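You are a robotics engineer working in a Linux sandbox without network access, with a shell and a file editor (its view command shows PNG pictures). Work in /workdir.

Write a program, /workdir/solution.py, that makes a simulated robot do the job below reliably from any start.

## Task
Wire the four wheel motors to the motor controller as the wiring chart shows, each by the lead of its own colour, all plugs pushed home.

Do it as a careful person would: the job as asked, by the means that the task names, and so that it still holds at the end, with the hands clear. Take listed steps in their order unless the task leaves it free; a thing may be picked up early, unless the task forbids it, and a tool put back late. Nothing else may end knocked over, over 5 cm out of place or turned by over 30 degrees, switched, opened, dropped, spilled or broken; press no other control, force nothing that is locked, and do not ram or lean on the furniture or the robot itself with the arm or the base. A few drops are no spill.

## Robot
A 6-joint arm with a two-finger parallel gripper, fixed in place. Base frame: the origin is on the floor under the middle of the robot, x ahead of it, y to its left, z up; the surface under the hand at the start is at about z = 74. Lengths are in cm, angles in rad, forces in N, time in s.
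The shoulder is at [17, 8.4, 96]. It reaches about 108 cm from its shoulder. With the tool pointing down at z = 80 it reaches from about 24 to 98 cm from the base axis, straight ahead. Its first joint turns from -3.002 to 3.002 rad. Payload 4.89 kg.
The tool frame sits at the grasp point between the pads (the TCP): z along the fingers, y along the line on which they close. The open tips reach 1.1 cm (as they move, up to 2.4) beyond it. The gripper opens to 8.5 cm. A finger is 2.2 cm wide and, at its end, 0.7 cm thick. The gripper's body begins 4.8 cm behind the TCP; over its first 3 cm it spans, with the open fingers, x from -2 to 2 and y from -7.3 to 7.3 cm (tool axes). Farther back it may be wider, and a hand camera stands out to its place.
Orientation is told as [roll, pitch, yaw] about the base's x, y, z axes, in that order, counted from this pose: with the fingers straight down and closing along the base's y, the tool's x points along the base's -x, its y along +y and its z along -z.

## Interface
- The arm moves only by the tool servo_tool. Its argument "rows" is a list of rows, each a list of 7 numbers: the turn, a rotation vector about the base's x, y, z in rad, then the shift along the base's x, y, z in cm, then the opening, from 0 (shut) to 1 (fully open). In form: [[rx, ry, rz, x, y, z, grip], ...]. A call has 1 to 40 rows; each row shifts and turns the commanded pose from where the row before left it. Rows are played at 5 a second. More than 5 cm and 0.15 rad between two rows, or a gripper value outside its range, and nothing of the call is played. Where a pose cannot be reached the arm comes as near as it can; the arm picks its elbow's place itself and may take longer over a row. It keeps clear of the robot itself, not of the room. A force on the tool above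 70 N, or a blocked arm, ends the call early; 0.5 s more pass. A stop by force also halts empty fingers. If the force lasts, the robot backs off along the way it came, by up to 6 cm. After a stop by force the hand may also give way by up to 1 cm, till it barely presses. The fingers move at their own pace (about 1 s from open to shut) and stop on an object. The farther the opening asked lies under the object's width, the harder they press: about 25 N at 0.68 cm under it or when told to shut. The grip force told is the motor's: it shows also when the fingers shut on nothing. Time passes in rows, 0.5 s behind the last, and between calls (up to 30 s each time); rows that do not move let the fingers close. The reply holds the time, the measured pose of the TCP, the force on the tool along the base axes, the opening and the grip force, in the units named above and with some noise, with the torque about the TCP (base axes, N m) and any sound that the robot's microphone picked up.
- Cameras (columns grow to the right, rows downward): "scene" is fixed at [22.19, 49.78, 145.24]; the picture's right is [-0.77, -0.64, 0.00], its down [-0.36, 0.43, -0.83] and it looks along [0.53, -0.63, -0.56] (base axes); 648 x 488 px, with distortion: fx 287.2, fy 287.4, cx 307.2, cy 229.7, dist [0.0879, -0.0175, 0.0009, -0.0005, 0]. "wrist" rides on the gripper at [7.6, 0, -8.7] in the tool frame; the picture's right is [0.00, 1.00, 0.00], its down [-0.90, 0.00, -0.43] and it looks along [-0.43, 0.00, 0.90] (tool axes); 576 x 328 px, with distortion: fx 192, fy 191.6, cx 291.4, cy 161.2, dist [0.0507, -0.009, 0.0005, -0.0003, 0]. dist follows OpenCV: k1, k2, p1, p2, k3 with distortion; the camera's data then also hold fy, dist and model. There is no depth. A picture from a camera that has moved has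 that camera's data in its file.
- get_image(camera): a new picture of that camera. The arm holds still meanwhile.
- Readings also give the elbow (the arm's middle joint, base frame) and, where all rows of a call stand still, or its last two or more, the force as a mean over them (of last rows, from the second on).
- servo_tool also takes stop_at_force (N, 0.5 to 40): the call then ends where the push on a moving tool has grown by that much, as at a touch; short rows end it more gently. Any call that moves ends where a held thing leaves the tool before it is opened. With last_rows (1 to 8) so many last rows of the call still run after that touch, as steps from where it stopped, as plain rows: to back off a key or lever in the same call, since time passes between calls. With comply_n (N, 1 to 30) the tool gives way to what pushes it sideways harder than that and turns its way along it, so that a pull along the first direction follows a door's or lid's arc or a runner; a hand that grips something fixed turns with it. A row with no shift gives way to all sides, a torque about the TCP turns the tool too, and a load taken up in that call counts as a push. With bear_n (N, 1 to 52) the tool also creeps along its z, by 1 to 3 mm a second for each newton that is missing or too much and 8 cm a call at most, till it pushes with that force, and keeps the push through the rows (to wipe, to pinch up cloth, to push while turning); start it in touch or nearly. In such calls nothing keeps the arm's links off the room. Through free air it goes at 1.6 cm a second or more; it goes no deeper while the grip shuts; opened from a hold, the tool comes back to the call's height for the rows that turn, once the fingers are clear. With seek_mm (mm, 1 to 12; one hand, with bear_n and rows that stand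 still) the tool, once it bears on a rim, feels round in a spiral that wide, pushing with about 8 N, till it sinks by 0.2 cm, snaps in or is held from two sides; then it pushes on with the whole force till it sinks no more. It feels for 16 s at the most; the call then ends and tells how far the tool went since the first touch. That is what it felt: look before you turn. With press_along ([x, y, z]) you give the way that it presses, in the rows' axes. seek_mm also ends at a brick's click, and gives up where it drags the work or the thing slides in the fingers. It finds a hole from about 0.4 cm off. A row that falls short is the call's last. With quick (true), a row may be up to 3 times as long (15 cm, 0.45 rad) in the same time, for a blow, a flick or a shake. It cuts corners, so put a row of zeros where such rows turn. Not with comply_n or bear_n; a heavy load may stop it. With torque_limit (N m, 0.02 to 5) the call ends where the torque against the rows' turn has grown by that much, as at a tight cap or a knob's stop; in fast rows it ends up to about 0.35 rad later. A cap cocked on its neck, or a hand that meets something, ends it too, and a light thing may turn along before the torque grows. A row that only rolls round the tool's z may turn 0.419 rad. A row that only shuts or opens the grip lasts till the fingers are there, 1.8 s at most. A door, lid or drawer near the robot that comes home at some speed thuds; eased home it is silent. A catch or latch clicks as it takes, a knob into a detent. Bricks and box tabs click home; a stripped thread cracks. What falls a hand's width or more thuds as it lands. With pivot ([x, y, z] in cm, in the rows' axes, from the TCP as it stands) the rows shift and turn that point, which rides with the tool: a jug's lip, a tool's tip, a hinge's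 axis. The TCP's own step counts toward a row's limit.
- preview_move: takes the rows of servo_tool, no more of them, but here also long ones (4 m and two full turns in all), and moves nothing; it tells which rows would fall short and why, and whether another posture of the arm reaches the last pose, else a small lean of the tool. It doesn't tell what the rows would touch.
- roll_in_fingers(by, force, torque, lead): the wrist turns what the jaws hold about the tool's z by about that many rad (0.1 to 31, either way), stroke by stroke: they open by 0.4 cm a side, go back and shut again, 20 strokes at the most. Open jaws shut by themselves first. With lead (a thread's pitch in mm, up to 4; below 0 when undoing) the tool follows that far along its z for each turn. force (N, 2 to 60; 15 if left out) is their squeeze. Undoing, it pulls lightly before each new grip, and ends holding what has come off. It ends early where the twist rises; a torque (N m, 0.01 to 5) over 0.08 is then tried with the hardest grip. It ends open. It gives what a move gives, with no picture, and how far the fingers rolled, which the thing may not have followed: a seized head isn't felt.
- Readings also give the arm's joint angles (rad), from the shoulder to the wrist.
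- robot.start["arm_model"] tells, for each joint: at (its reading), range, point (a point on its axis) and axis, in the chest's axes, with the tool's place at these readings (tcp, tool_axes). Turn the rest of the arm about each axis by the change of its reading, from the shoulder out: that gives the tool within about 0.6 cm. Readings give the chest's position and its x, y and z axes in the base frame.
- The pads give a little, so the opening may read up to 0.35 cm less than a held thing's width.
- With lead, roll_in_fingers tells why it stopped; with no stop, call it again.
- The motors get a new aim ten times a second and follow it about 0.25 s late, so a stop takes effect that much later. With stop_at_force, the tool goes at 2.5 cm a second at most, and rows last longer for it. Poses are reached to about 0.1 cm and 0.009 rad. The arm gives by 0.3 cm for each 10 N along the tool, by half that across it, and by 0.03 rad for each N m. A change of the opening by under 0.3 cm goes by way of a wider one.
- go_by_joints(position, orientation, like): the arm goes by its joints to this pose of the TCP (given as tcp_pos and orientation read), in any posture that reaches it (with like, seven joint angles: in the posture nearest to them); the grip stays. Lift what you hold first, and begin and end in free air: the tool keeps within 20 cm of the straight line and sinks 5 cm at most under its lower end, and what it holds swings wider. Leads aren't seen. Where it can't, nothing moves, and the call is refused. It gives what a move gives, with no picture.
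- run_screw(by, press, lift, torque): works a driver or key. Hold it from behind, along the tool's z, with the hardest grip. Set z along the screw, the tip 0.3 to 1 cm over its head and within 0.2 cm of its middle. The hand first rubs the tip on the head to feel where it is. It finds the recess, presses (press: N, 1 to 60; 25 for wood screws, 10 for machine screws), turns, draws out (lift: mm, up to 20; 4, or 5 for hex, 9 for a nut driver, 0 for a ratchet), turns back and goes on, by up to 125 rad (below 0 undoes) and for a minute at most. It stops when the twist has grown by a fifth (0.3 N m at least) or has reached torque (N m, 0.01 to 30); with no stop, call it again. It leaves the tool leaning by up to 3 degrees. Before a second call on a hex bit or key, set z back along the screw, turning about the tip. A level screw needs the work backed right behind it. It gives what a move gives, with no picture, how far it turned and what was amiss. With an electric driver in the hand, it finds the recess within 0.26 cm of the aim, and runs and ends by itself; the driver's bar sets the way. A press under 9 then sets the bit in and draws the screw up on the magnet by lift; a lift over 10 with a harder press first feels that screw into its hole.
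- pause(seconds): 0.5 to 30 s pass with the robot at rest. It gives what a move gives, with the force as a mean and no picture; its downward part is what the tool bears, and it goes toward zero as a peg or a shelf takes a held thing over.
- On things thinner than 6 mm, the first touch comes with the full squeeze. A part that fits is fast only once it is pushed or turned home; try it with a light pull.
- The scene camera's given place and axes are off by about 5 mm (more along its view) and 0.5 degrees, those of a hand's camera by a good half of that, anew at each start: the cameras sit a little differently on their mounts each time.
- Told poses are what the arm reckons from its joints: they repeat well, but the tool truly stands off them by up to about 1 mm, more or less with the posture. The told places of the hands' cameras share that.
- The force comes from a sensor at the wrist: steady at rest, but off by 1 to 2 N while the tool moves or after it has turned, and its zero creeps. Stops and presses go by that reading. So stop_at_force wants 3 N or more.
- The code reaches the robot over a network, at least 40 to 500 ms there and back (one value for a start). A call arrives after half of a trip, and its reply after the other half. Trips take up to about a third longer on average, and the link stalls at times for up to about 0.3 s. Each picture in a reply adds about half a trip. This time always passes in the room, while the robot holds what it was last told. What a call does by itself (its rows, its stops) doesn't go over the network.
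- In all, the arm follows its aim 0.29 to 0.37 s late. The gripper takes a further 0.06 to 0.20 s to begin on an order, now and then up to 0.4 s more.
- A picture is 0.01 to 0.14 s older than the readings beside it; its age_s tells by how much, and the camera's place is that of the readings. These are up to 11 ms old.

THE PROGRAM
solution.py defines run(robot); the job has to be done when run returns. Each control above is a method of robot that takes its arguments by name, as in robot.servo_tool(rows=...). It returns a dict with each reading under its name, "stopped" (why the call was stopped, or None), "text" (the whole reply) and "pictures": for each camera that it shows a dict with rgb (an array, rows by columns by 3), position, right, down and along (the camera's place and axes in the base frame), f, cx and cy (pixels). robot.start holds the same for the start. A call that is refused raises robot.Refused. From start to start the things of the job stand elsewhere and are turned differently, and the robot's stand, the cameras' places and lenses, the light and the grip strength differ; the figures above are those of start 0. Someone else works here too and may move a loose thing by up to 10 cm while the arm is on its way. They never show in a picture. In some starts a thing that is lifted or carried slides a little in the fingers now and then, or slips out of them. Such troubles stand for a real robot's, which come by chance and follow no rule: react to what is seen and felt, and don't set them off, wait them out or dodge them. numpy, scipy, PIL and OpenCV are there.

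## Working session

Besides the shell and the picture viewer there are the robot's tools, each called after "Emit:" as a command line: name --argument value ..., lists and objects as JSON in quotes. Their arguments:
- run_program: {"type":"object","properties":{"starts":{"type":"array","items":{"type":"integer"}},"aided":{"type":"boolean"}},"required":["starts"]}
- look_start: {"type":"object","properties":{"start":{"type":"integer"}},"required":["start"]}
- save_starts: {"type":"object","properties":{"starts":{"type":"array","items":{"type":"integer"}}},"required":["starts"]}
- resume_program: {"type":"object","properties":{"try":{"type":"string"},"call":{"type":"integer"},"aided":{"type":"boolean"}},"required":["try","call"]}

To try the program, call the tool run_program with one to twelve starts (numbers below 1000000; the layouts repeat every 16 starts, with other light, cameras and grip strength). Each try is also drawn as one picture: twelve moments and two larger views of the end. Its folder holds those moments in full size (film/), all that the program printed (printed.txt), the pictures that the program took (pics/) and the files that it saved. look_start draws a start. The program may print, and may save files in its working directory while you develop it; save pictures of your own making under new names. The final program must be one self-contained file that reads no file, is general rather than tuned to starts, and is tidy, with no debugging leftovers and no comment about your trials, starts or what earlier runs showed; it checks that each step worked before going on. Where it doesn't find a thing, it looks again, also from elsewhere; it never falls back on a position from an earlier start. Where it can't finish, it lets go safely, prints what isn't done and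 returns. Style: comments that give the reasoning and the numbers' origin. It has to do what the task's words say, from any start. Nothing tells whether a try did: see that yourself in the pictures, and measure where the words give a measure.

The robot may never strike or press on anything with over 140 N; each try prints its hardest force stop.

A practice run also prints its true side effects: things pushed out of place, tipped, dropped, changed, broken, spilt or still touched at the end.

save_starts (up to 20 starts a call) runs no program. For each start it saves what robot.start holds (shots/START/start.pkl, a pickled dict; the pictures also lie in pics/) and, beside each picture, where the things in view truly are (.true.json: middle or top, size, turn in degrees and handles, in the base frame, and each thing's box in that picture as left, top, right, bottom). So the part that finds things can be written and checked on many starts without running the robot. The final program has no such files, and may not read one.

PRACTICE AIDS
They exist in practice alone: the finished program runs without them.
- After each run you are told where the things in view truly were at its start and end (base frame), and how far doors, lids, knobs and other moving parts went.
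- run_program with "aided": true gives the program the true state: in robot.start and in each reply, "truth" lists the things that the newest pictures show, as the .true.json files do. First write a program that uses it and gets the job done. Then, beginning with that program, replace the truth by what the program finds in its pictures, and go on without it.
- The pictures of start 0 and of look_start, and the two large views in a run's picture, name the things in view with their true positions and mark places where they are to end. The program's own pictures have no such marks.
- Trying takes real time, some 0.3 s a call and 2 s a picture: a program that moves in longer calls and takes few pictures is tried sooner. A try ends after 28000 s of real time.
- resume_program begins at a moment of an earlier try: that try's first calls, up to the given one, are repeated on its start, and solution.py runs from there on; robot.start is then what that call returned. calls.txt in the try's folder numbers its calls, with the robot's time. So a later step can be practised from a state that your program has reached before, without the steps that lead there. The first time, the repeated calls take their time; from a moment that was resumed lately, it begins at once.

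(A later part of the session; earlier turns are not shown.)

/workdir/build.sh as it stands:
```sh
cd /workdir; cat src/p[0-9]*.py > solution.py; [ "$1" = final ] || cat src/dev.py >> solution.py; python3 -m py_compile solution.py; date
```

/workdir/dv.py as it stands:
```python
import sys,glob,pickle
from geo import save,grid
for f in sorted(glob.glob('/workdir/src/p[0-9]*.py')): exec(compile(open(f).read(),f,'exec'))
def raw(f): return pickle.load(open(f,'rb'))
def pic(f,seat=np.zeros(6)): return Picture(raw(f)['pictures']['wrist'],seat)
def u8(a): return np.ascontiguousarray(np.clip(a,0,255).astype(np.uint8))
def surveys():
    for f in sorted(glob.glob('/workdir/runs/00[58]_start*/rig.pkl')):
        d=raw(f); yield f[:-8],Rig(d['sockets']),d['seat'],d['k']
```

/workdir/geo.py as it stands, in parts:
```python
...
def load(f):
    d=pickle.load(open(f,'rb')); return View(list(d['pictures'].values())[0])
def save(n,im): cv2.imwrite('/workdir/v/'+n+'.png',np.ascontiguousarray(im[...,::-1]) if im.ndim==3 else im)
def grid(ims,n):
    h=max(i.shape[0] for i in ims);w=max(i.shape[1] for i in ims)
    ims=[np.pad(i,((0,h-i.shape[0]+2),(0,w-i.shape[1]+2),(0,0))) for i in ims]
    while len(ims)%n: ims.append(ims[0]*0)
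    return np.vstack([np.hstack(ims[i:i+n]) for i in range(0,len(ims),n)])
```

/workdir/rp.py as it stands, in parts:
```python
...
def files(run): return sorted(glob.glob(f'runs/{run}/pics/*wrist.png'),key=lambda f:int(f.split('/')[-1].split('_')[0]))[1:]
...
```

Emit:
run_program --starts '[111,112,113,114,117,118,119,131]' --aided true

```text
start 111: the program ran to its end; ended at 1095 s after 654 calls; force stops 0; side effects: none; picture: runs/019_start111/film.png
truly, at the start (base frame, cm): red motor lead middle [52.2, -5.1, 73.9]; red plug middle [68.2, 4.2, 74.7], turned -111.0 degrees; red plug middle [57.9, -22.8, 74.7], turned -111.0 degrees; yellow motor lead middle [69.3, -9.4, 74.3]; yellow plug middle [81.9, -9.7, 74.7], turned -140.0 degrees; yellow plug middle [67.3, -21.9, 74.7], turned -140.0 degrees; green motor lead middle [21.7, -41.1, 74.3]; green plug middle [34.0, -38.4, 74.7], turned -126.0 degrees; blue motor lead middle [30.9, -49.4, 74.2]; blue plug middle [48.7, -43.1, 74.7], turned -121.0 degrees
truly, at the end (base frame, cm): red motor lead middle [59.5, -16.6, 76.3]; red plug middle [78.4, -11.9, 80.1], turned -135.0 degrees; red plug middle [54.9, -35.5, 79.5], turned -135.0 degrees; yellow motor lead middle [58.7, -18.7, 78.3]; yellow plug middle [69.2, -21.1, 80.1], turned -134.0 degrees; yellow plug middle [61.2, -29.1, 79.5], turned -135.0 degrees; green motor lead middle [45.0, -34.0, 78.6]; green plug middle [43.7, -46.6, 80.0], turned -135.0 degrees; green plug middle [58.0, -32.3, 79.6], turned -134.0 degrees; blue motor lead middle [34.6, -38.4, 76.7]; blue plug middle [34.5, -55.8, 80.0], turned -135.0 degrees; blue plug middle [51.7, -38.6, 79.5], turned -135.0 degrees
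All eight plugs are home.
cpu 38 mem 204 pics 151 draw_clear+@23 draw_clear+@29 thud@36 D@36 D@43 S@50 draw_clear+@69 S@76 S@86 S@106 thud@116 D@116 D@123 S@130

start 112: the program ran to its end; ended at 1152 s after 564 calls; force stops 0; side effects: none; picture: runs/019_start112/film.png
truly, at the start (base frame, cm): red motor lead middle [58.7, -17.0, 74.3]; red plug middle [76.3, -10.9, 74.8], turned -122.0 degrees; red plug middle [60.8, -35.5, 74.7], turned -122.0 degrees; yellow motor lead middle [72.0, -13.1, 74.3]; yellow plug middle [84.2, -16.4, 74.7], turned -154.0 degrees; yellow plug middle [67.0, -24.7, 74.7], turned -154.0 degrees; green motor lead middle [26.4, -65.0, 74.4]; green plug middle [33.0, -75.6, 74.7], turned -98.0 degrees; green plug middle [36.4, -57.0, 74.8], turned -98.0 degrees; blue motor lead middle [28.1, -64.2, 74.3]; blue plug middle [30.7, -83.1, 74.7], turned -127.0 degrees; blue plug middle [45.2, -58.0, 74.7], turned -120.0 degrees
truly, at the end (base frame, cm): red motor lead middle [59.5, -30.7, 76.3]; red plug middle [78.4, -26.1, 80.0], turned -135.0 degrees; red plug middle [54.9, -49.6, 79.5], turned -135.0 degrees; yellow motor lead middle [58.8, -32.9, 78.0]; yellow plug middle [69.2, -35.3, 80.1], turned -134.0 degrees; yellow plug middle [61.2, -43.2, 79.5], turned -135.0 degrees; green motor lead middle [45.3, -47.9, 78.3]; green plug middle [43.7, -60.7, 80.0], turned -135.0 degrees; green plug middle [58.0, -46.4, 79.5], turned -135.0 degrees; blue motor lead middle [35.0, -52.8, 76.5]; blue plug middle [34.5, -69.9, 79.9], turned -135.0 degrees; blue plug middle [51.7, -52.8, 79.5], turned -136.0 degrees
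All eight plugs are home.
cpu 25 mem 205 pics 131 S@22 S@32 D@42 thud@49 D@49 S@66 press_home+@68 S@76 S@86 D@96 D@103

start 113: the program ran to its end; ended at 1053 s after 590 calls; force stops 0; side effects: none; picture: runs/019_start113/film.png
truly, at the start (base frame, cm): red motor lead middle [55.9, -16.7, 74.3]; red plug middle [73.7, -11.5, 74.7], turned -125.0 degrees; red plug middle [57.2, -35.3, 74.7], turned -125.0 degrees; yellow motor lead middle [77.4, -13.4, 74.3]; yellow plug middle [89.7, -14.7, 74.7], turned -146.0 degrees; yellow plug middle [73.9, -25.4, 74.7], turned -146.0 degrees; green motor lead middle [24.5, -48.5, 74.3]; green plug middle [24.5, -61.1, 74.7], turned -131.0 degrees; green plug middle [37.0, -46.8, 74.7], turned -131.0 degrees; blue motor lead middle [21.9, -47.7, 74.3]; blue plug middle [22.8, -66.2, 74.7], turned -126.0 degrees; blue plug middle [39.8, -42.7, 74.7], turned -126.0 degrees
truly, at the end (base frame, cm): red motor lead middle [59.5, -23.6, 76.4]; red plug middle [78.4, -19.0, 80.1], turned -135.0 degrees; red plug middle [54.9, -42.5, 79.5], turned -135.0 degrees; yellow motor lead middle [59.1, -25.7, 78.4]; yellow plug middle [69.2, -28.2, 80.1], turned -134.0 degrees; yellow plug middle [61.2, -36.2, 79.5], turned -134.0 degrees; green motor lead middle [45.3, -40.7, 78.7]; green plug middle [43.8, -53.6, 80.0], turned -136.0 degrees; green plug middle [58.1, -39.3, 79.5], turned -135.0 degrees; blue motor lead middle [34.7, -46.1, 76.2]; blue plug middle [34.5, -62.8, 80.0], turned -135.0 degrees; blue plug middle [51.7, -45.7, 79.5], turned -135.0 degrees
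All eight plugs are home.
cpu 30 mem 205 pics 138 draw_clear+@22 S@29 thud@49 D@49 thud@56 D@56 thud@63 D@63 thud@90 D@90 S@97 S@127

start 114: the program ran to its end; ended at 1435 s after 838 calls; force stops 0; side effects: none; picture: runs/019_start114/film.png
truly, at the start (base frame, cm): red motor lead middle [60.0, -13.5, 74.3]; red plug middle [78.6, -14.5, 74.7], turned -144.0 degrees; red plug middle [55.0, -31.5, 74.7], turned -144.0 degrees; yellow motor lead middle [55.3, -10.1, 74.4]; yellow plug middle [67.9, -10.7, 74.8], turned -141.0 degrees; yellow plug middle [53.1, -22.6, 74.8], turned -142.0 degrees; green motor lead middle [25.8, -63.2, 74.3]; green plug middle [30.3, -75.0, 74.7], turned -111.0 degrees; green plug middle [37.0, -57.2, 74.7], turned -111.0 degrees; blue motor lead middle [17.5, -42.0, 74.2]; blue plug middle [17.5, -60.6, 74.7], turned -129.0 degrees; blue plug middle [35.6, -38.1, 74.7], turned -129.0 degrees
truly, at the end (base frame, cm): red motor lead middle [55.9, -20.2, 76.3]; red plug middle [74.9, -15.5, 80.0], turned -135.0 degrees; red plug middle [51.3, -39.0, 79.5], turned -135.0 degrees; yellow motor lead middle [56.7, -21.5, 79.2]; yellow plug middle [65.6, -24.7, 80.0], turned -134.0 degrees; yellow plug middle [57.7, -32.6, 79.6], turned -135.0 degrees; green motor lead middle [41.8, -37.3, 78.1]; green plug middle [40.2, -50.1, 80.0], turned -135.0 degrees; green plug middle [54.5, -35.8, 79.4], turned -134.0 degrees; blue motor lead middle [31.0, -42.8, 76.3]; blue plug middle [31.0, -59.3, 80.0], turned -135.0 degrees; blue plug middle [48.1, -42.2, 79.5], turned -135.0 degrees
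All eight plugs are home.
cpu 57 mem 205 pics 191 draw_clear+@20 S@27 draw_clear+@36 thud@43 D@43 D@50 S@57 draw_clear+@66 D@73 D@80 D@87 thud@111 D@111 S@118 S@128 S@138 draw_clear+@147 S@154 draw_clear+@163 S@170 press_home+@180 review@183

start 117: the program ran to its end; ended at 1197 s after 584 calls; force stops 0; side effects: none; picture: runs/019_start117/film.png
truly, at the start (base frame, cm): red motor lead middle [56.8, -5.6, 73.2]; red plug middle [74.8, -2.1, 74.7], turned -130.0 degrees; red plug middle [56.3, -23.9, 74.7], turned -130.0 degrees; yellow motor lead middle [77.9, -13.2, 74.3]; yellow plug middle [90.5, -12.2, 74.7], turned -134.0 degrees; yellow plug middle [77.2, -25.8, 74.7], turned -134.0 degrees; green motor lead middle [24.2, -42.1, 74.3]; green plug middle [26.2, -54.1, 74.7], turned -117.0 degrees; green plug middle [36.7, -38.6, 74.7], turned -120.0 degrees; blue motor lead middle [24.7, -39.2, 73.7]; blue plug middle [14.8, -55.3, 74.7], turned -169.0 degrees; blue plug middle [42.1, -45.8, 74.7], turned -159.0 degrees
truly, at the end (base frame, cm): red motor lead middle [59.4, -23.7, 76.3]; red plug middle [78.4, -19.0, 80.0], turned -135.0 degrees; red plug middle [54.9, -42.5, 79.5], turned -135.0 degrees; yellow motor lead middle [58.9, -25.6, 78.4]; yellow plug middle [69.2, -28.2, 80.0], turned -136.0 degrees; yellow plug middle [61.3, -36.1, 79.5], turned -136.0 degrees; green motor lead middle [45.3, -40.8, 78.2]; green plug middle [43.7, -53.6, 79.9], turned -135.0 degrees; green plug middle [58.1, -39.3, 79.5], turned -135.0 degrees; blue motor lead middle [34.8, -45.6, 76.3]; blue plug middle [34.6, -62.8, 80.0], turned -136.0 degrees; blue plug middle [51.7, -45.7, 79.4], turned -135.0 degrees
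All eight plugs are home.
cpu 28 mem 205 pics 136 draw_clear+@20 S@47 press_home+@49 D@57 D@64 thud@71 D@71 S@88 D@98 S@105 press_home+@107 S@125

start 118: the program ran to its end; ended at 944 s after 471 calls; force stops 0; side effects: none; picture: runs/019_start118/film.png
truly, at the start (base frame, cm): red motor lead middle [52.3, -11.4, 74.3]; red plug middle [70.8, -13.3, 74.7], turned -147.0 degrees; red plug middle [46.5, -29.0, 74.7], turned -147.0 degrees; yellow motor lead middle [52.7, -19.7, 74.3]; yellow plug middle [64.1, -14.3, 74.7], turned -114.0 degrees; yellow plug middle [56.5, -31.7, 74.7], turned -114.0 degrees; green motor lead middle [21.3, -35.0, 74.2]; green plug middle [20.9, -47.6, 74.8], turned -133.0 degrees; green plug middle [33.9, -33.8, 74.7], turned -133.0 degrees; blue motor lead middle [25.3, -46.5, 74.3]; blue plug middle [30.0, -65.2, 74.7], turned -116.0 degrees; blue plug middle [42.9, -39.3, 74.7], turned -116.0 degrees
truly, at the end (base frame, cm): red motor lead middle [56.2, -20.0, 76.3]; red plug middle [74.9, -15.4, 80.1], turned -136.0 degrees; red plug middle [51.3, -38.9, 79.5], turned -135.0 degrees; yellow motor lead middle [55.3, -22.2, 78.0]; yellow plug middle [65.7, -24.6, 80.1], turned -135.0 degrees; yellow plug middle [57.7, -32.6, 79.4], turned -135.0 degrees; green motor lead middle [41.7, -37.2, 78.6]; green plug middle [40.2, -50.1, 80.0], turned -135.0 degrees; green plug middle [54.5, -35.8, 79.5], turned -135.0 degrees; blue motor lead middle [30.9, -41.4, 76.7]; blue plug middle [31.0, -59.3, 80.0], turned -135.0 degrees; blue plug middle [48.2, -42.1, 79.5], turned -135.0 degrees
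All eight plugs are home.
cpu 22 mem 204 pics 111 S@24 S@34 S@44 press_home+@46 draw_clear+@53 S@80 press_home+@82 S@100

start 119: the program ran to its end; ended at 966 s after 500 calls; force stops 0; side effects: none; picture: runs/019_start119/film.png
truly, at the start (base frame, cm): red motor lead middle [55.6, -5.3, 74.3]; red plug middle [73.9, -1.8, 74.7], turned -130.0 degrees; red plug middle [55.0, -23.9, 74.7], turned -130.0 degrees; yellow motor lead middle [66.3, -8.8, 74.3]; yellow plug middle [78.9, -7.7, 74.7], turned -134.0 degrees; yellow plug middle [65.8, -21.5, 74.7], turned -134.0 degrees; green motor lead middle [34.1, -35.5, 74.3]; green plug middle [25.9, -45.1, 74.7], turned -172.0 degrees; green plug middle [44.7, -42.4, 74.7], turned -172.0 degrees; blue motor lead middle [16.9, -45.9, 74.3]; blue plug middle [20.4, -64.2, 74.7], turned -118.0 degrees; blue plug middle [34.1, -38.7, 74.8], turned -118.0 degrees
truly, at the end (base frame, cm): red motor lead middle [55.9, -20.1, 76.3]; red plug middle [74.9, -15.5, 80.0], turned -135.0 degrees; red plug middle [51.3, -39.0, 79.5], turned -135.0 degrees; yellow motor lead middle [55.3, -22.2, 78.0]; yellow plug middle [65.7, -24.6, 79.9], turned -136.0 degrees; yellow plug middle [57.7, -32.6, 79.5], turned -135.0 degrees; green motor lead middle [41.8, -37.4, 78.0]; green plug middle [40.2, -50.1, 79.9], turned -134.0 degrees; green plug middle [54.5, -35.8, 79.5], turned -134.0 degrees; blue motor lead middle [31.3, -42.3, 76.5]; blue plug middle [31.0, -59.3, 80.1], turned -135.0 degrees; blue plug middle [48.2, -42.2, 79.5], turned -135.0 degrees
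All eight plugs are home.
cpu 23 mem 204 pics 117 draw_clear+@32 S@49 S@69 S@89 press_home+@91 thud@99 D@99 S@106

start 131: the program ran to its end; ended at 1094 s after 562 calls; force stops 0; side effects: none; picture: runs/019_start131/film.png
truly, at the start (base frame, cm): red motor lead middle [47.9, -15.4, 73.7]; red plug middle [65.9, -19.6, 74.7], turned -154.0 degrees; red plug middle [39.9, -32.0, 74.7], turned -154.0 degrees; yellow motor lead middle [62.7, -16.6, 74.3]; yellow plug middle [75.2, -18.1, 74.7], turned -146.0 degrees; yellow plug middle [59.5, -28.8, 74.7], turned -146.0 degrees; green motor lead middle [21.1, -52.4, 74.3]; green plug middle [32.5, -57.9, 74.7], turned -164.0 degrees; blue motor lead middle [15.1, -50.1, 74.0]; blue plug middle [19.8, -68.1, 74.7], turned -114.0 degrees; blue plug middle [31.7, -41.7, 74.7], turned -114.0 degrees
truly, at the end (base frame, cm): red motor lead middle [52.5, -30.7, 76.3]; red plug middle [71.3, -26.1, 80.1], turned -135.0 degrees; red plug middle [47.8, -49.6, 79.5], turned -135.0 degrees; yellow motor lead middle [51.7, -32.9, 78.1]; yellow plug middle [62.1, -35.3, 80.0], turned -135.0 degrees; yellow plug middle [54.1, -43.2, 79.5], turned -134.0 degrees; green motor lead middle [38.2, -47.9, 78.3]; green plug middle [36.7, -60.7, 80.0], turned -135.0 degrees; green plug middle [51.0, -46.4, 79.5], turned -135.0 degrees; blue motor lead middle [27.7, -52.9, 76.6]; blue plug middle [27.4, -69.9, 80.0], turned -135.0 degrees; blue plug middle [44.6, -52.8, 79.6], turned -135.0 degrees
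All eight plugs are home.
cpu 28 mem 205 pics 131 S@23 S@33 press_home+@35 S@54 draw_clear+@63 draw_clear+@69 S@76 S@86 press_home+@88 thud@96 D@96 D@103 press_home+@112 S@120
```

```bash
cd /workdir; sh build.sh final; wc -l solution.py; awk 'length>100' solution.py; grep -n -i "truth\|pickle\|open(\|debug\|trial\|start [0-9]\|earlier run\|TODO\|print(" solution.py; python3 - <<'E'
import ast,re,collections
s=open('solution.py').read(); t=ast.parse(s)
names=[n.name for n in ast.walk(t) if isinstance(n,(ast.FunctionDef,ast.ClassDef))]+[x.id for n in t.body if isinstance(n,ast.Assign) for x in n.targets]
print([n for n in set(names) if len(re.findall(r'\b'+n+r'\b',s))<2])
# unused locals
for f in ast.walk(t):
    if isinstance(f,ast.FunctionDef):
        st={n.id for n in ast.walk(f) if isinstance(n,ast.Name) and isinstance(n.ctx,ast.Store)}|{a.arg for a in f.args.args}
        ld={n.id for n in ast.walk(f) if isinstance(n,ast.Name) and isinstance(n.ctx,ast.Load)}
        u=st-ld-{'_'}
        if u: print(f.name,u)
E
cp solution.py final_b.py; md5sum solution.py
```

```text
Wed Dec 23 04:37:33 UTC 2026
1351 solution.py
1344:        print("All eight plugs are home.")
1347:        print(f"Not done: {reason}. Sockets whose plug is not home: {missing or 'none known'}.")
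[]
8f512f79e92aef8a1c62447dc9e20839  solution.py
```

Emit:
run_program --starts '[10008,20009,30010,40011,50012,60013,70014,80015]'

```text
start 10008: the program ran to its end; ended at 1060 s after 529 calls; force stops 0; side effects: none; picture: runs/020_start10008/film.png
truly, at the start (base frame, cm): red motor lead middle [58.3, -16.9, 72.9]; red plug middle [74.8, -8.7, 74.7], turned -116.0 degrees; red plug middle [62.5, -34.7, 74.8], turned -116.0 degrees; yellow motor lead middle [60.6, -30.2, 74.3]; yellow plug middle [70.5, -22.4, 74.7], turned -101.0 degrees; yellow plug middle [67.0, -41.1, 74.7], turned -101.0 degrees; green motor lead middle [29.5, -74.5, 74.3]; green plug middle [34.3, -86.2, 74.7], turned -109.0 degrees; green plug middle [40.4, -68.2, 74.7], turned -109.0 degrees; blue motor lead middle [36.2, -60.3, 74.3]; blue plug middle [30.4, -77.9, 74.8], turned -148.0 degrees; blue plug middle [54.7, -62.3, 74.7], turned -147.0 degrees
truly, at the end (base frame, cm): red motor lead middle [63.1, -34.3, 76.4]; red plug middle [81.9, -29.6, 80.1], turned -135.0 degrees; red plug middle [58.4, -53.1, 79.5], turned -135.0 degrees; yellow motor lead middle [62.4, -36.4, 77.9]; yellow plug middle [72.7, -38.8, 80.1], turned -135.0 degrees; yellow plug middle [64.8, -46.8, 79.4], turned -135.0 degrees; green motor lead middle [48.8, -51.4, 78.7]; green plug middle [47.3, -64.2, 80.1], turned -136.0 degrees; green plug middle [61.6, -49.9, 79.5], turned -135.0 degrees; blue motor lead middle [38.2, -56.6, 76.3]; blue plug middle [38.1, -73.4, 79.9], turned -136.0 degrees; blue plug middle [55.2, -56.3, 79.5], turned -135.0 degrees
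All eight plugs are home.

start 20009: the program ran to its end; ended at 984 s after 500 calls; force stops 0; side effects: none; picture: runs/020_start20009/film.png
truly, at the start (base frame, cm): red motor lead middle [61.4, -19.7, 74.2]; red plug middle [79.8, -16.8, 74.7], turned -132.0 degrees; red plug middle [60.4, -38.3, 74.7], turned -132.0 degrees; yellow motor lead middle [84.1, -18.4, 74.3]; yellow plug middle [97.5, -21.2, 74.7], turned -154.0 degrees; yellow plug middle [80.3, -29.5, 74.7], turned -154.0 degrees; green motor lead middle [36.5, -62.1, 74.5]; green plug middle [48.9, -62.0, 74.7], turned -140.0 degrees; blue motor lead middle [37.0, -63.7, 74.3]; blue plug middle [55.6, -60.5, 74.7], turned -127.0 degrees
truly, at the end (base frame, cm): red motor lead middle [66.4, -30.6, 76.6]; red plug middle [85.5, -26.1, 80.1], turned -135.0 degrees; red plug middle [61.9, -49.6, 79.5], turned -135.0 degrees; yellow motor lead middle [64.9, -34.4, 77.1]; yellow plug middle [76.3, -35.3, 80.1], turned -135.0 degrees; yellow plug middle [68.3, -43.2, 79.5], turned -135.0 degrees; green motor lead middle [52.3, -47.9, 78.7]; green plug middle [50.8, -60.7, 80.1], turned -135.0 degrees; green plug middle [65.1, -46.4, 79.5], turned -135.0 degrees; blue motor lead middle [41.8, -53.1, 76.4]; blue plug middle [41.6, -69.9, 80.1], turned -135.0 degrees; blue plug middle [58.8, -52.8, 79.5], turned -135.0 degrees
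All eight plugs are home.

start 30010: the program ran to its end; ended at 1163 s after 525 calls; force stops 0; side effects: none; picture: runs/020_start30010/film.png
truly, at the start (base frame, cm): red motor lead middle [65.5, -32.1, 74.3]; red plug middle [84.1, -32.9, 74.7], turned -141.0 degrees; red plug middle [60.8, -50.2, 74.7], turned -143.0 degrees; yellow motor lead middle [57.0, -33.3, 74.4]; yellow plug middle [67.1, -40.8, 74.7], turned -175.0 degrees; yellow plug middle [48.3, -42.6, 74.7], turned -176.0 degrees; green motor lead middle [22.7, -50.1, 74.3]; green plug middle [19.9, -62.4, 74.7], turned -144.0 degrees; green plug middle [35.3, -51.3, 74.7], turned -144.0 degrees; blue motor lead middle [21.9, -66.8, 74.3]; blue plug middle [41.4, -62.9, 74.7], turned -130.0 degrees
truly, at the end (base frame, cm): red motor lead middle [52.5, -37.5, 77.0]; red plug middle [71.3, -33.1, 80.0], turned -135.0 degrees; red plug middle [47.8, -56.6, 79.6], turned -136.0 degrees; yellow motor lead middle [52.0, -40.0, 77.5]; yellow plug middle [62.1, -42.3, 80.1], turned -136.0 degrees; yellow plug middle [54.2, -50.3, 79.5], turned -135.0 degrees; green motor lead middle [38.2, -55.0, 78.4]; green plug middle [36.7, -67.8, 80.1], turned -136.0 degrees; green plug middle [51.0, -53.5, 79.5], turned -135.0 degrees; blue motor lead middle [26.5, -60.2, 76.6]; blue plug middle [27.5, -77.0, 80.1], turned -136.0 degrees; blue plug middle [44.6, -59.8, 79.5], turned -135.0 degrees
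All eight plugs are home.

start 40011: the program ran to its end; ended at 878 s after 474 calls; force stops 0; side effects: none; picture: runs/020_start40011/film.png
truly, at the start (base frame, cm): red motor lead middle [41.4, -12.5, 74.3]; red plug middle [59.7, -15.9, 74.7], turned -150.0 degrees; red plug middle [34.3, -29.7, 74.7], turned -151.0 degrees; yellow motor lead middle [52.6, -11.2, 74.3]; yellow plug middle [64.9, -8.1, 74.7], turned -124.0 degrees; yellow plug middle [54.1, -23.8, 74.7], turned -125.0 degrees; green motor lead middle [8.9, -61.6, 74.3]; green plug middle [14.2, -73.1, 74.7], turned -107.0 degrees; green plug middle [19.7, -54.9, 74.7], turned -107.0 degrees; blue motor lead middle [7.7, -48.9, 74.3]; blue plug middle [9.1, -67.5, 74.8], turned -124.0 degrees; blue plug middle [25.6, -43.6, 74.7], turned -125.0 degrees
truly, at the end (base frame, cm): red motor lead middle [45.7, -23.5, 76.5]; red plug middle [64.3, -19.0, 80.0], turned -135.0 degrees; red plug middle [40.7, -42.5, 79.5], turned -135.0 degrees; yellow motor lead middle [44.8, -26.1, 77.2]; yellow plug middle [55.1, -28.2, 80.1], turned -135.0 degrees; yellow plug middle [47.1, -36.1, 79.5], turned -135.0 degrees; green motor lead middle [31.1, -40.8, 78.8]; green plug middle [29.6, -53.6, 80.1], turned -135.0 degrees; green plug middle [43.9, -39.3, 79.5], turned -135.0 degrees; blue motor lead middle [20.5, -46.1, 76.3]; blue plug middle [20.4, -62.8, 80.0], turned -135.0 degrees; blue plug middle [37.6, -45.7, 79.5], turned -135.0 degrees
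All eight plugs are home.

start 50012: the program ran to its end; ended at 785 s after 437 calls; force stops 0; side effects: none; picture: runs/020_start50012/film.png
truly, at the start (base frame, cm): red motor lead middle [48.3, -19.4, 74.3]; red plug middle [66.7, -17.1, 74.7], turned -134.0 degrees; red plug middle [46.5, -38.0, 74.7], turned -134.0 degrees; yellow motor lead middle [59.9, -11.9, 74.4]; yellow plug middle [71.9, -13.8, 74.7], turned -150.0 degrees; yellow plug middle [57.3, -24.1, 74.7], turned -144.0 degrees; green motor lead middle [16.0, -40.1, 74.3]; green plug middle [20.5, -51.2, 74.7], turned -108.0 degrees; green plug middle [27.3, -35.1, 74.7], turned -114.0 degrees; blue motor lead middle [16.7, -45.3, 74.2]; blue plug middle [8.0, -61.1, 74.7], turned -154.0 degrees; blue plug middle [34.7, -50.7, 74.7], turned -158.0 degrees
truly, at the end (base frame, cm): red motor lead middle [48.9, -27.2, 76.3]; red plug middle [67.8, -22.5, 80.0], turned -135.0 degrees; red plug middle [44.3, -46.0, 79.5], turned -135.0 degrees; yellow motor lead middle [48.2, -29.3, 78.2]; yellow plug middle [58.6, -31.7, 80.0], turned -135.0 degrees; yellow plug middle [50.6, -39.7, 79.5], turned -135.0 degrees; green motor lead middle [34.6, -44.3, 78.7]; green plug middle [33.1, -57.2, 80.1], turned -136.0 degrees; green plug middle [47.5, -42.9, 79.5], turned -135.0 degrees; blue motor lead middle [24.3, -49.3, 76.5]; blue plug middle [24.0, -66.3, 80.1], turned -136.0 degrees; blue plug middle [41.1, -49.2, 79.5], turned -135.0 degrees
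All eight plugs are home.

start 60013: the program ran to its end; ended at 1001 s after 493 calls; force stops 0; side effects: none; picture: runs/020_start60013/film.png
truly, at the start (base frame, cm): red motor lead middle [63.4, -6.2, 73.2]; red plug middle [81.7, -5.3, 74.7], turned -139.0 degrees; red plug middle [60.3, -24.2, 74.7], turned -139.0 degrees; yellow motor lead middle [80.2, -15.5, 74.3]; yellow plug middle [92.9, -14.8, 74.7], turned -136.0 degrees; yellow plug middle [79.2, -28.1, 74.7], turned -136.0 degrees; green motor lead middle [32.7, -55.2, 74.3]; green plug middle [30.2, -67.6, 74.7], turned -143.0 degrees; green plug middle [45.3, -56.1, 74.7], turned -143.0 degrees; blue motor lead middle [33.3, -41.6, 74.3]; blue plug middle [32.0, -60.2, 74.8], turned -134.0 degrees; blue plug middle [51.8, -38.9, 74.7], turned -133.0 degrees
truly, at the end (base frame, cm): red motor lead middle [63.0, -27.3, 76.4]; red plug middle [81.9, -22.5, 80.0], turned -135.0 degrees; red plug middle [58.4, -46.0, 79.5], turned -135.0 degrees; yellow motor lead middle [62.4, -29.3, 78.2]; yellow plug middle [72.7, -31.7, 80.1], turned -135.0 degrees; yellow plug middle [64.8, -39.7, 79.5], turned -135.0 degrees; green motor lead middle [48.8, -44.3, 78.8]; green plug middle [47.3, -57.2, 80.1], turned -136.0 degrees; green plug middle [61.6, -42.9, 79.5], turned -135.0 degrees; blue motor lead middle [38.4, -49.3, 76.4]; blue plug middle [38.1, -66.4, 80.1], turned -135.0 degrees; blue plug middle [55.2, -49.2, 79.5], turned -135.0 degrees
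All eight plugs are home.

start 70014: the program ran to its end; ended at 1143 s after 587 calls; force stops 0; side effects: none; picture: runs/020_start70014/film.png
truly, at the start (base frame, cm): red motor lead middle [68.8, -8.7, 74.3]; red plug middle [87.3, -10.4, 74.7], turned -147.0 degrees; red plug middle [63.1, -26.4, 74.7], turned -147.0 degrees; yellow motor lead middle [52.0, -19.1, 74.3]; yellow plug middle [62.2, -11.6, 74.7], turned -102.0 degrees; yellow plug middle [58.2, -30.2, 74.7], turned -102.0 degrees; green motor lead middle [32.3, -43.7, 74.3]; green plug middle [36.4, -55.6, 74.7], turned -112.0 degrees; green plug middle [43.6, -38.0, 74.7], turned -112.0 degrees; blue motor lead middle [19.7, -45.1, 74.3]; blue plug middle [22.4, -63.5, 74.7], turned -120.0 degrees; blue plug middle [37.1, -38.5, 74.8], turned -121.0 degrees
truly, at the end (base frame, cm): red motor lead middle [56.0, -20.2, 76.5]; red plug middle [74.9, -15.5, 80.0], turned -135.0 degrees; red plug middle [51.3, -39.0, 79.5], turned -135.0 degrees; yellow motor lead middle [55.7, -22.5, 76.8]; yellow plug middle [65.7, -24.6, 79.9], turned -136.0 degrees; yellow plug middle [57.7, -32.6, 79.5], turned -134.0 degrees; green motor lead middle [41.9, -37.4, 77.9]; green plug middle [40.2, -50.1, 80.1], turned -136.0 degrees; green plug middle [54.5, -35.8, 79.5], turned -135.0 degrees; blue motor lead middle [30.2, -43.1, 76.4]; blue plug middle [31.0, -59.3, 80.0], turned -135.0 degrees; blue plug middle [48.1, -42.2, 79.5], turned -134.0 degrees
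All eight plugs are home.

start 80015: the program ran to its end; ended at 1040 s after 557 calls; force stops 0; side effects: none; picture: runs/020_start80015/film.png
truly, at the start (base frame, cm): red motor lead middle [52.2, -5.1, 73.9]; red plug middle [68.2, 4.2, 74.7], turned -111.0 degrees; red plug middle [57.9, -22.8, 74.7], turned -111.0 degrees; yellow motor lead middle [69.3, -9.4, 74.3]; yellow plug middle [81.9, -9.7, 74.7], turned -140.0 degrees; yellow plug middle [67.3, -21.9, 74.7], turned -140.0 degrees; green motor lead middle [21.7, -41.1, 74.3]; green plug middle [22.8, -53.7, 74.7], turned -126.0 degrees; green plug middle [34.0, -38.4, 74.7], turned -126.0 degrees; blue motor lead middle [30.9, -49.4, 74.2]; blue plug middle [33.7, -67.9, 74.7], turned -121.0 degrees; blue plug middle [48.7, -43.1, 74.7], turned -121.0 degrees
truly, at the end (base frame, cm): red motor lead middle [59.5, -16.5, 76.3]; red plug middle [78.4, -11.9, 80.0], turned -135.0 degrees; red plug middle [54.9, -35.4, 79.5], turned -136.0 degrees; yellow motor lead middle [58.8, -18.7, 78.2]; yellow plug middle [69.2, -21.1, 80.0], turned -135.0 degrees; yellow plug middle [61.2, -29.1, 79.5], turned -135.0 degrees; green motor lead middle [45.3, -33.8, 78.6]; green plug middle [43.7, -46.6, 80.1], turned -135.0 degrees; green plug middle [58.1, -32.3, 79.5], turned -135.0 degrees; blue motor lead middle [34.1, -38.9, 76.6]; blue plug middle [34.6, -55.8, 80.0], turned -135.0 degrees; blue plug middle [51.7, -38.6, 79.5], turned -135.0 degrees
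All eight plugs are home.
```

Emit:
run_program --starts '[110000,120001,130002,140003,150004,160005,170006,180007]'

```text
start 110000: the program ran to its end; ended at 907 s after 443 calls; force stops 0; side effects: none; picture: runs/021_start110000/film.png
truly, at the start (base frame, cm): red motor lead middle [58.7, -16.9, 74.3]; red plug middle [76.3, -10.9, 74.8], turned -122.0 degrees; red plug middle [60.8, -35.5, 74.7], turned -122.0 degrees; yellow motor lead middle [72.0, -13.0, 74.3]; yellow plug middle [84.2, -16.4, 74.7], turned -154.0 degrees; yellow plug middle [67.0, -24.7, 74.7], turned -154.0 degrees; green motor lead middle [26.5, -65.0, 74.4]; green plug middle [33.0, -75.6, 74.7], turned -98.0 degrees; green plug middle [36.4, -57.0, 74.8], turned -98.0 degrees; blue motor lead middle [28.1, -64.2, 74.3]; blue plug middle [30.7, -83.1, 74.7], turned -127.0 degrees; blue plug middle [45.2, -58.0, 74.7], turned -120.0 degrees
truly, at the end (base frame, cm): red motor lead middle [59.5, -30.7, 76.4]; red plug middle [78.4, -26.1, 80.1], turned -135.0 degrees; red plug middle [54.9, -49.6, 79.5], turned -135.0 degrees; yellow motor lead middle [59.1, -33.0, 77.3]; yellow plug middle [69.2, -35.2, 80.0], turned -135.0 degrees; yellow plug middle [61.2, -43.2, 79.5], turned -135.0 degrees; green motor lead middle [45.3, -47.9, 78.3]; green plug middle [43.7, -60.7, 80.1], turned -135.0 degrees; green plug middle [58.1, -46.4, 79.5], turned -135.0 degrees; blue motor lead middle [34.9, -52.9, 76.6]; blue plug middle [34.5, -69.9, 80.1], turned -135.0 degrees; blue plug middle [51.7, -52.7, 79.5], turned -135.0 degrees
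All eight plugs are home.

start 120001: the program ran to its end; ended at 1007 s after 461 calls; force stops 0; side effects: none; picture: runs/021_start120001/film.png
truly, at the start (base frame, cm): red motor lead middle [55.9, -16.7, 74.3]; red plug middle [73.7, -11.5, 74.7], turned -125.0 degrees; red plug middle [57.2, -35.3, 74.7], turned -125.0 degrees; yellow motor lead middle [77.4, -13.4, 74.3]; yellow plug middle [89.7, -14.7, 74.7], turned -146.0 degrees; yellow plug middle [73.9, -25.4, 74.7], turned -146.0 degrees; green motor lead middle [24.5, -48.5, 74.3]; green plug middle [24.5, -61.1, 74.7], turned -131.0 degrees; green plug middle [37.0, -46.8, 74.7], turned -131.0 degrees; blue motor lead middle [21.9, -47.7, 74.3]; blue plug middle [22.8, -66.2, 74.7], turned -126.0 degrees; blue plug middle [39.8, -42.7, 74.7], turned -126.0 degrees
truly, at the end (base frame, cm): red motor lead middle [59.5, -23.6, 76.4]; red plug middle [78.4, -19.0, 80.1], turned -135.0 degrees; red plug middle [54.9, -42.5, 79.5], turned -135.0 degrees; yellow motor lead middle [59.1, -25.7, 78.3]; yellow plug middle [69.2, -28.2, 80.0], turned -135.0 degrees; yellow plug middle [61.2, -36.1, 79.5], turned -135.0 degrees; green motor lead middle [45.2, -40.8, 78.7]; green plug middle [43.8, -53.6, 80.1], turned -136.0 degrees; green plug middle [58.1, -39.3, 79.5], turned -135.0 degrees; blue motor lead middle [34.8, -45.8, 76.4]; blue plug middle [34.6, -62.8, 80.0], turned -135.0 degrees; blue plug middle [51.7, -45.7, 79.5], turned -135.0 degrees
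All eight plugs are home.

start 130002: the program ran to its end; ended at 985 s after 536 calls; force stops 0; side effects: none; picture: runs/021_start130002/film.png
truly, at the start (base frame, cm): red motor lead middle [60.0, -13.5, 74.3]; red plug middle [78.6, -14.5, 74.7], turned -144.0 degrees; red plug middle [55.0, -31.5, 74.7], turned -144.0 degrees; yellow motor lead middle [55.3, -10.1, 74.4]; yellow plug middle [67.9, -10.7, 74.8], turned -141.0 degrees; yellow plug middle [53.1, -22.6, 74.8], turned -142.0 degrees; green motor lead middle [25.8, -63.2, 74.3]; green plug middle [30.3, -75.0, 74.7], turned -111.0 degrees; green plug middle [37.0, -57.2, 74.7], turned -111.0 degrees; blue motor lead middle [17.5, -42.0, 74.2]; blue plug middle [17.5, -60.6, 74.7], turned -129.0 degrees; blue plug middle [35.6, -38.1, 74.7], turned -129.0 degrees
truly, at the end (base frame, cm): red motor lead middle [56.0, -20.1, 76.5]; red plug middle [74.9, -15.5, 80.0], turned -135.0 degrees; red plug middle [51.3, -39.0, 79.5], turned -135.0 degrees; yellow motor lead middle [55.2, -22.2, 78.3]; yellow plug middle [65.7, -24.7, 80.0], turned -135.0 degrees; yellow plug middle [57.7, -32.6, 79.5], turned -134.0 degrees; green motor lead middle [41.8, -37.3, 78.3]; green plug middle [40.2, -50.1, 80.0], turned -135.0 degrees; green plug middle [54.5, -35.8, 79.5], turned -135.0 degrees; blue motor lead middle [31.3, -42.2, 76.4]; blue plug middle [31.0, -59.3, 80.0], turned -135.0 degrees; blue plug middle [48.1, -42.2, 79.5], turned -135.0 degrees
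All eight plugs are home.

start 140003: the program ran to its end; ended at 898 s after 471 calls; force stops 0; side effects: none; picture: runs/021_start140003/film.png
truly, at the start (base frame, cm): red motor lead middle [47.9, -15.4, 73.7]; red plug middle [65.9, -19.6, 74.7], turned -154.0 degrees; red plug middle [39.9, -32.0, 74.7], turned -154.0 degrees; yellow motor lead middle [62.7, -16.6, 74.3]; yellow plug middle [75.2, -18.1, 74.7], turned -146.0 degrees; yellow plug middle [59.5, -28.8, 74.7], turned -146.0 degrees; green motor lead middle [21.1, -52.4, 74.3]; green plug middle [14.2, -63.0, 74.7], turned -164.0 degrees; green plug middle [32.5, -57.9, 74.7], turned -164.0 degrees; blue motor lead middle [15.1, -50.1, 74.0]; blue plug middle [19.8, -68.1, 74.7], turned -114.0 degrees; blue plug middle [31.7, -41.7, 74.7], turned -114.0 degrees
truly, at the end (base frame, cm): red motor lead middle [52.4, -30.8, 76.4]; red plug middle [71.3, -26.1, 80.1], turned -135.0 degrees; red plug middle [47.8, -49.6, 79.5], turned -135.0 degrees; yellow motor lead middle [52.0, -32.9, 77.4]; yellow plug middle [62.1, -35.3, 79.9], turned -136.0 degrees; yellow plug middle [54.1, -43.2, 79.5], turned -134.0 degrees; green motor lead middle [38.2, -47.9, 78.3]; green plug middle [36.7, -60.7, 80.0], turned -136.0 degrees; green plug middle [51.0, -46.4, 79.5], turned -135.0 degrees; blue motor lead middle [27.6, -52.9, 76.6]; blue plug middle [27.5, -69.9, 80.1], turned -135.0 degrees; blue plug middle [44.6, -52.8, 79.5], turned -135.0 degrees
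All eight plugs are home.

start 150004: the program ran to its end; ended at 866 s after 461 calls; force stops 0; side effects: none; picture: runs/021_start150004/film.png
truly, at the start (base frame, cm): red motor lead middle [58.8, -24.7, 74.3]; red plug middle [77.4, -24.2, 74.7], turned -140.0 degrees; red plug middle [55.3, -43.0, 74.7], turned -140.0 degrees; yellow motor lead middle [63.4, -28.5, 74.3]; yellow plug middle [75.7, -31.2, 74.7], turned -151.0 degrees; yellow plug middle [59.1, -40.4, 74.7], turned -151.0 degrees; green motor lead middle [25.1, -61.0, 74.3]; green plug middle [29.5, -72.8, 74.7], turned -111.0 degrees; green plug middle [36.2, -55.0, 74.7], turned -111.0 degrees; blue motor lead middle [21.2, -55.2, 74.3]; blue plug middle [21.6, -73.8, 74.7], turned -128.0 degrees; blue plug middle [39.3, -50.9, 74.7], turned -128.0 degrees
truly, at the end (base frame, cm): red motor lead middle [52.5, -37.7, 76.3]; red plug middle [71.3, -33.1, 80.0], turned -135.0 degrees; red plug middle [47.8, -56.6, 79.5], turned -136.0 degrees; yellow motor lead middle [51.7, -39.9, 78.4]; yellow plug middle [62.1, -42.3, 80.1], turned -135.0 degrees; yellow plug middle [54.2, -50.3, 79.5], turned -135.0 degrees; green motor lead middle [38.2, -54.9, 78.7]; green plug middle [36.7, -67.8, 80.1], turned -136.0 degrees; green plug middle [51.0, -53.5, 79.5], turned -135.0 degrees; blue motor lead middle [27.8, -59.9, 76.4]; blue plug middle [27.5, -77.0, 80.1], turned -135.0 degrees; blue plug middle [44.6, -59.8, 79.5], turned -135.0 degrees
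All eight plugs are home.

start 160005: the program ran to its end; ended at 865 s after 466 calls; force stops 0; side effects: none; picture: runs/021_start160005/film.png
truly, at the start (base frame, cm): red motor lead middle [56.8, -5.6, 73.2]; red plug middle [74.8, -2.1, 74.7], turned -130.0 degrees; red plug middle [56.3, -23.9, 74.7], turned -130.0 degrees; yellow motor lead middle [77.9, -13.2, 74.3]; yellow plug middle [90.5, -12.2, 74.7], turned -134.0 degrees; yellow plug middle [77.2, -25.8, 74.7], turned -134.0 degrees; green motor lead middle [24.2, -42.1, 74.3]; green plug middle [26.2, -54.1, 74.7], turned -117.0 degrees; green plug middle [36.7, -38.6, 74.7], turned -120.0 degrees; blue motor lead middle [24.7, -39.2, 73.7]; blue plug middle [14.8, -55.3, 74.7], turned -169.0 degrees; blue plug middle [42.1, -45.8, 74.7], turned -159.0 degrees
truly, at the end (base frame, cm): red motor lead middle [59.4, -23.7, 76.4]; red plug middle [78.4, -19.0, 80.0], turned -135.0 degrees; red plug middle [54.9, -42.5, 79.5], turned -135.0 degrees; yellow motor lead middle [58.7, -25.7, 78.5]; yellow plug middle [69.2, -28.2, 80.1], turned -134.0 degrees; yellow plug middle [61.2, -36.1, 79.5], turned -135.0 degrees; green motor lead middle [45.2, -40.8, 78.7]; green plug middle [43.7, -53.6, 80.1], turned -135.0 degrees; green plug middle [58.1, -39.3, 79.5], turned -135.0 degrees; blue motor lead middle [34.9, -45.8, 76.4]; blue plug middle [34.5, -62.8, 80.1], turned -135.0 degrees; blue plug middle [51.7, -45.7, 79.5], turned -135.0 degrees
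All eight plugs are home.

start 170006: the program ran to its end; ended at 894 s after 462 calls; force stops 0; side effects: none; picture: runs/021_start170006/film.png
truly, at the start (base frame, cm): red motor lead middle [52.3, -11.4, 74.3]; red plug middle [70.8, -13.3, 74.7], turned -147.0 degrees; red plug middle [46.5, -29.0, 74.7], turned -147.0 degrees; yellow motor lead middle [52.7, -19.7, 74.3]; yellow plug middle [64.1, -14.3, 74.7], turned -114.0 degrees; yellow plug middle [56.5, -31.7, 74.7], turned -114.0 degrees; green motor lead middle [21.3, -35.0, 74.2]; green plug middle [20.9, -47.6, 74.8], turned -133.0 degrees; green plug middle [33.9, -33.8, 74.7], turned -133.0 degrees; blue motor lead middle [25.3, -46.5, 74.3]; blue plug middle [30.0, -65.2, 74.7], turned -116.0 degrees; blue plug middle [42.9, -39.3, 74.7], turned -116.0 degrees
truly, at the end (base frame, cm): red motor lead middle [56.0, -20.1, 76.3]; red plug middle [74.9, -15.5, 80.0], turned -135.0 degrees; red plug middle [51.4, -39.0, 79.5], turned -136.0 degrees; yellow motor lead middle [55.4, -22.3, 77.6]; yellow plug middle [65.7, -24.6, 80.0], turned -135.0 degrees; yellow plug middle [57.7, -32.6, 79.4], turned -135.0 degrees; green motor lead middle [41.8, -37.2, 78.6]; green plug middle [40.2, -50.1, 80.0], turned -136.0 degrees; green plug middle [54.5, -35.8, 79.5], turned -135.0 degrees; blue motor lead middle [30.9, -41.4, 76.7]; blue plug middle [31.0, -59.3, 80.1], turned -134.0 degrees; blue plug middle [48.2, -42.1, 79.5], turned -135.0 degrees
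All eight plugs are home.

start 180007: the program ran to its end; ended at 967 s after 465 calls; force stops 0; side effects: none; picture: runs/021_start180007/film.png
truly, at the start (base frame, cm): red motor lead middle [55.6, -5.3, 74.3]; red plug middle [73.9, -1.8, 74.7], turned -130.0 degrees; red plug middle [55.0, -23.9, 74.7], turned -130.0 degrees; yellow motor lead middle [66.3, -8.8, 74.3]; yellow plug middle [78.9, -7.7, 74.7], turned -134.0 degrees; yellow plug middle [65.8, -21.5, 74.7], turned -134.0 degrees; green motor lead middle [34.1, -35.5, 74.3]; green plug middle [25.9, -45.1, 74.7], turned -172.0 degrees; green plug middle [44.7, -42.4, 74.7], turned -172.0 degrees; blue motor lead middle [16.9, -45.9, 74.3]; blue plug middle [20.3, -64.2, 74.7], turned -118.0 degrees; blue plug middle [34.0, -38.8, 74.8], turned -118.0 degrees
truly, at the end (base frame, cm): red motor lead middle [55.9, -20.1, 76.3]; red plug middle [74.8, -15.5, 80.1], turned -135.0 degrees; red plug middle [51.3, -39.0, 79.5], turned -135.0 degrees; yellow motor lead middle [55.3, -22.3, 78.2]; yellow plug middle [65.7, -24.7, 80.1], turned -135.0 degrees; yellow plug middle [57.7, -32.6, 79.5], turned -135.0 degrees; green motor lead middle [41.7, -37.3, 78.3]; green plug middle [40.2, -50.1, 80.1], turned -136.0 degrees; green plug middle [54.5, -35.8, 79.5], turned -135.0 degrees; blue motor lead middle [31.4, -42.2, 76.6]; blue plug middle [31.0, -59.3, 80.0], turned -135.0 degrees; blue plug middle [48.2, -42.1, 79.5], turned -135.0 degrees
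All eight plugs are home.
```

```bash
cd /workdir; ls runs/021_start110000 runs/021_start110000/film | head -50; ls runs/021_start110000/pics | head -5; sed -n '1,6p;60,75p' runs/021_start110000/calls.txt | cut -c1-220; cat m3.py; cat rp.py
```

```text
runs/021_start110000:
calls.txt
film
film.png
pics
printed.txt
solution.py

runs/021_start110000/film:
00_0s.png
01_25s.png
02_64s.png
03_96s.png
04_140s.png
05_208s.png
06_273s.png
07_394s.png
08_494s.png
09_614s.png
10_855s.png
11_907s.png
000_scene.json
000_scene.png
000_wrist.json
000_wrist.png
003_wrist.json
1 0.1 s preview_move
2 2.2 s servo_tool
3 2.4 s get_image
4 2.7 s preview_move
5 4.8 s servo_tool
6 5.0 s get_image
60 79.9 s get_image
61 84.2 s servo_tool
62 90.7 s servo_tool
63 92.9 s servo_tool
64 93.1 s get_image
65 96.3 s servo_tool
66 99.2 s servo_tool
67 103.4 s servo_tool
68 105.4 s servo_tool
69 107.3 s servo_tool
70 109.1 s servo_tool
71 109.3 s preview_move
72 110.8 s servo_tool
73 111.0 s get_image
74 112.4 s servo_tool
75 117.9 s servo_tool
import sys,glob,cv2,numpy as np
from geo import save,grid
F=sorted(glob.glob(f'runs/{sys.argv[1]}/pics/*wrist.png'),key=lambda f:int(f.split('/')[-1].split('_')[0]))
ims=[]
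k=float(sys.argv[3]) if len(sys.argv)>3 else .9; n=int(sys.argv[4]) if len(sys.argv)>4 else 3
for i in map(int,sys.argv[2].split(',')):
    im=cv2.resize(np.ascontiguousarray(cv2.imread(F[i])[::-1,::-1,::-1]),None,fx=k,fy=k,interpolation=cv2.INTER_CUBIC)
    cv2.putText(im,F[i].split('/')[-1][:-10],(3,im.shape[0]-6),0,.5,(255,0,255),1); ims.append(im)
save('a',grid(ims,n)); print(len(F))
from dv import *
import json,os
np.set_printoptions(precision=2,suppress=True,linewidth=200)
def files(run): return sorted(glob.glob(f'runs/{run}/pics/*wrist.png'),key=lambda f:int(f.split('/')[-1].split('_')[0]))[1:]
def png(f,seat): d=json.load(open(f[:-3]+'json')); d['rgb']=cv2.imread(f)[...,::-1]; return Picture(d,seat)
def replay(run):
    F=files(run); p=f'v/{run}_rig.pkl'
    if not os.path.exists(p):
        class H(Hand):
            def __init__(s): s.k=0; s.seat=np.zeros(6); s.place=png(F[0],s.seat).place
            def can_reach(s,p): return True
            def look_from(s,*a): s.k+=1; return png(F[s.k-1],s.seat)
        h=H(); r=survey(h); pickle.dump(dict(sockets=r.sockets,seat=h.seat),open(p,'wb'))
    R=raw(p); rig=Rig(R['sockets']); return rig,Job(None,rig,dict(red=2,yellow=0,green=1,blue=3)),lambda ns:[png(F[i],R['seat']) for i in ns]
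```

```bash
cd /workdir; cat > t16.py <<'E'
from rp import *
from geo import save,grid
runs=sorted(d[5:] for d in glob.glob('runs/020_*')+glob.glob('runs/021_*'))
ends=[];charts=[]
for run in runs:
    F=files(run); J=[json.load(open(f[:-3]+'json')) for f in F]
    z=np.array([j['position'][2]-74 for j in J]); al=np.array([j['along'][2] for j in J])
    k=int(np.argmax(al))
    s=''.join('P' if h<12.5 else 's' if h<19 else '.' if h<26 else 'O' for h in z[k+1:])
    print(run,'picks',s.count('P'),'approaches',s.count('s'),s.replace('OOOO','|'))
    im=cv2.imread(f'runs/{run}/film.png')[...,::-1]
    e=np.ascontiguousarray(im[650:890,670:1280]); e=cv2.resize(e,None,fx=.66,fy=.66,interpolation=cv2.INTER_AREA); cv2.putText(e,run[9:],(3,14),0,.5,(255,0,0),1); ends.append(e)
    c=np.ascontiguousarray(cv2.imread(F[k])[::-1,::-1,::-1][100:328,90:450]); charts.append(c)
save('a',grid(ends,4)); save('b',grid(charts,4))
E
python3 t16.py; md5sum solution.py runs/021_start110000/solution.py runs/020_start10008/solution.py
```

```text
020_start10008 picks 8 approaches 8 |..|..Ps..|..Ps..|..Ps..|..Ps..|..Ps..|..|..Ps..|..Ps..|..Ps...................
020_start20009 picks 8 approaches 8 |..|..Ps..|..Ps..|..Ps..|..Ps..|..Ps..|..Ps..|..Ps..|..|..Ps..........
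020_start30010 picks 8 approaches 8 |..|..|..Ps..|..Ps..|..Ps..|..Ps..|..|..Ps..|..Ps..|..Ps..|..Ps..........
020_start40011 picks 8 approaches 9 |..Ps..|..Ps..|..Ps..|..Pss..|..Ps..|..Ps..|..Ps..|..Ps...................
020_start50012 picks 8 approaches 8 |..Ps..|..Ps..|..Ps..|..Ps..|..Ps..|..Ps..|..Ps..|..Ps..........
020_start60013 picks 9 approaches 8 |..|..Ps..|..Ps..|..Ps..|..Ps..|..Ps..|..Ps..|..Ps..|..P|..Ps..........
020_start70014 picks 8 approaches 8 |..|..Ps..|..|..Ps..|..Ps..|..Ps..|..Ps..|..|..Ps..|..|..Ps..|..Ps...................
020_start80015 picks 8 approaches 9 |..|..|..Ps..|..Pss..|..|..Ps..|..Ps..|..Ps..|..Ps..|..Ps..|..|..Ps..........
021_start110000 picks 8 approaches 8 |..Ps..|..Ps..|..Ps..|..Ps..|..Ps..|..Ps..|..Ps..|..Ps..........
021_start120001 picks 8 approaches 8 |..|..Ps..|..Ps..|..Ps..|..Ps..|..Ps..|..Ps..|..Ps..|..Ps..........
021_start130002 picks 8 approaches 8 ||O..|..Ps..|..|..Ps..|..|..Ps..|..Ps..|..Ps..|..Ps..|..Ps..|..Ps..........
021_start140003 picks 8 approaches 8 |..Ps..|..Ps..|..Ps..|..Ps..|..Ps..|..Ps..|..Ps..|..Ps...................
021_start150004 picks 8 approaches 8 |..|..Ps..|..Ps..|..Ps..|..Ps..|..Ps..|..Ps..|..Ps..|..Ps..........
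021_start160005 picks 8 approaches 8 |..|..Ps..|..Ps..|..Ps..|..Ps..|..Ps..|..Ps..|..Ps..|..Ps..........
021_start170006 picks 8 approaches 8 |..Ps..|..Ps..|..Ps..|..|..Ps..|..Ps..|..Ps..|..Ps..|..Ps..........
021_start180007 picks 8 approaches 8 |..Ps..|..|..Ps..|..Ps..|..Ps..|..Ps..|..Ps..|..Ps..|..Ps..........
8f512f79e92aef8a1c62447dc9e20839  solution.py
8f512f79e92aef8a1c62447dc9e20839  runs/021_start110000/solution.py
8f512f79e92aef8a1c62447dc9e20839  runs/020_start10008/solution.py
```

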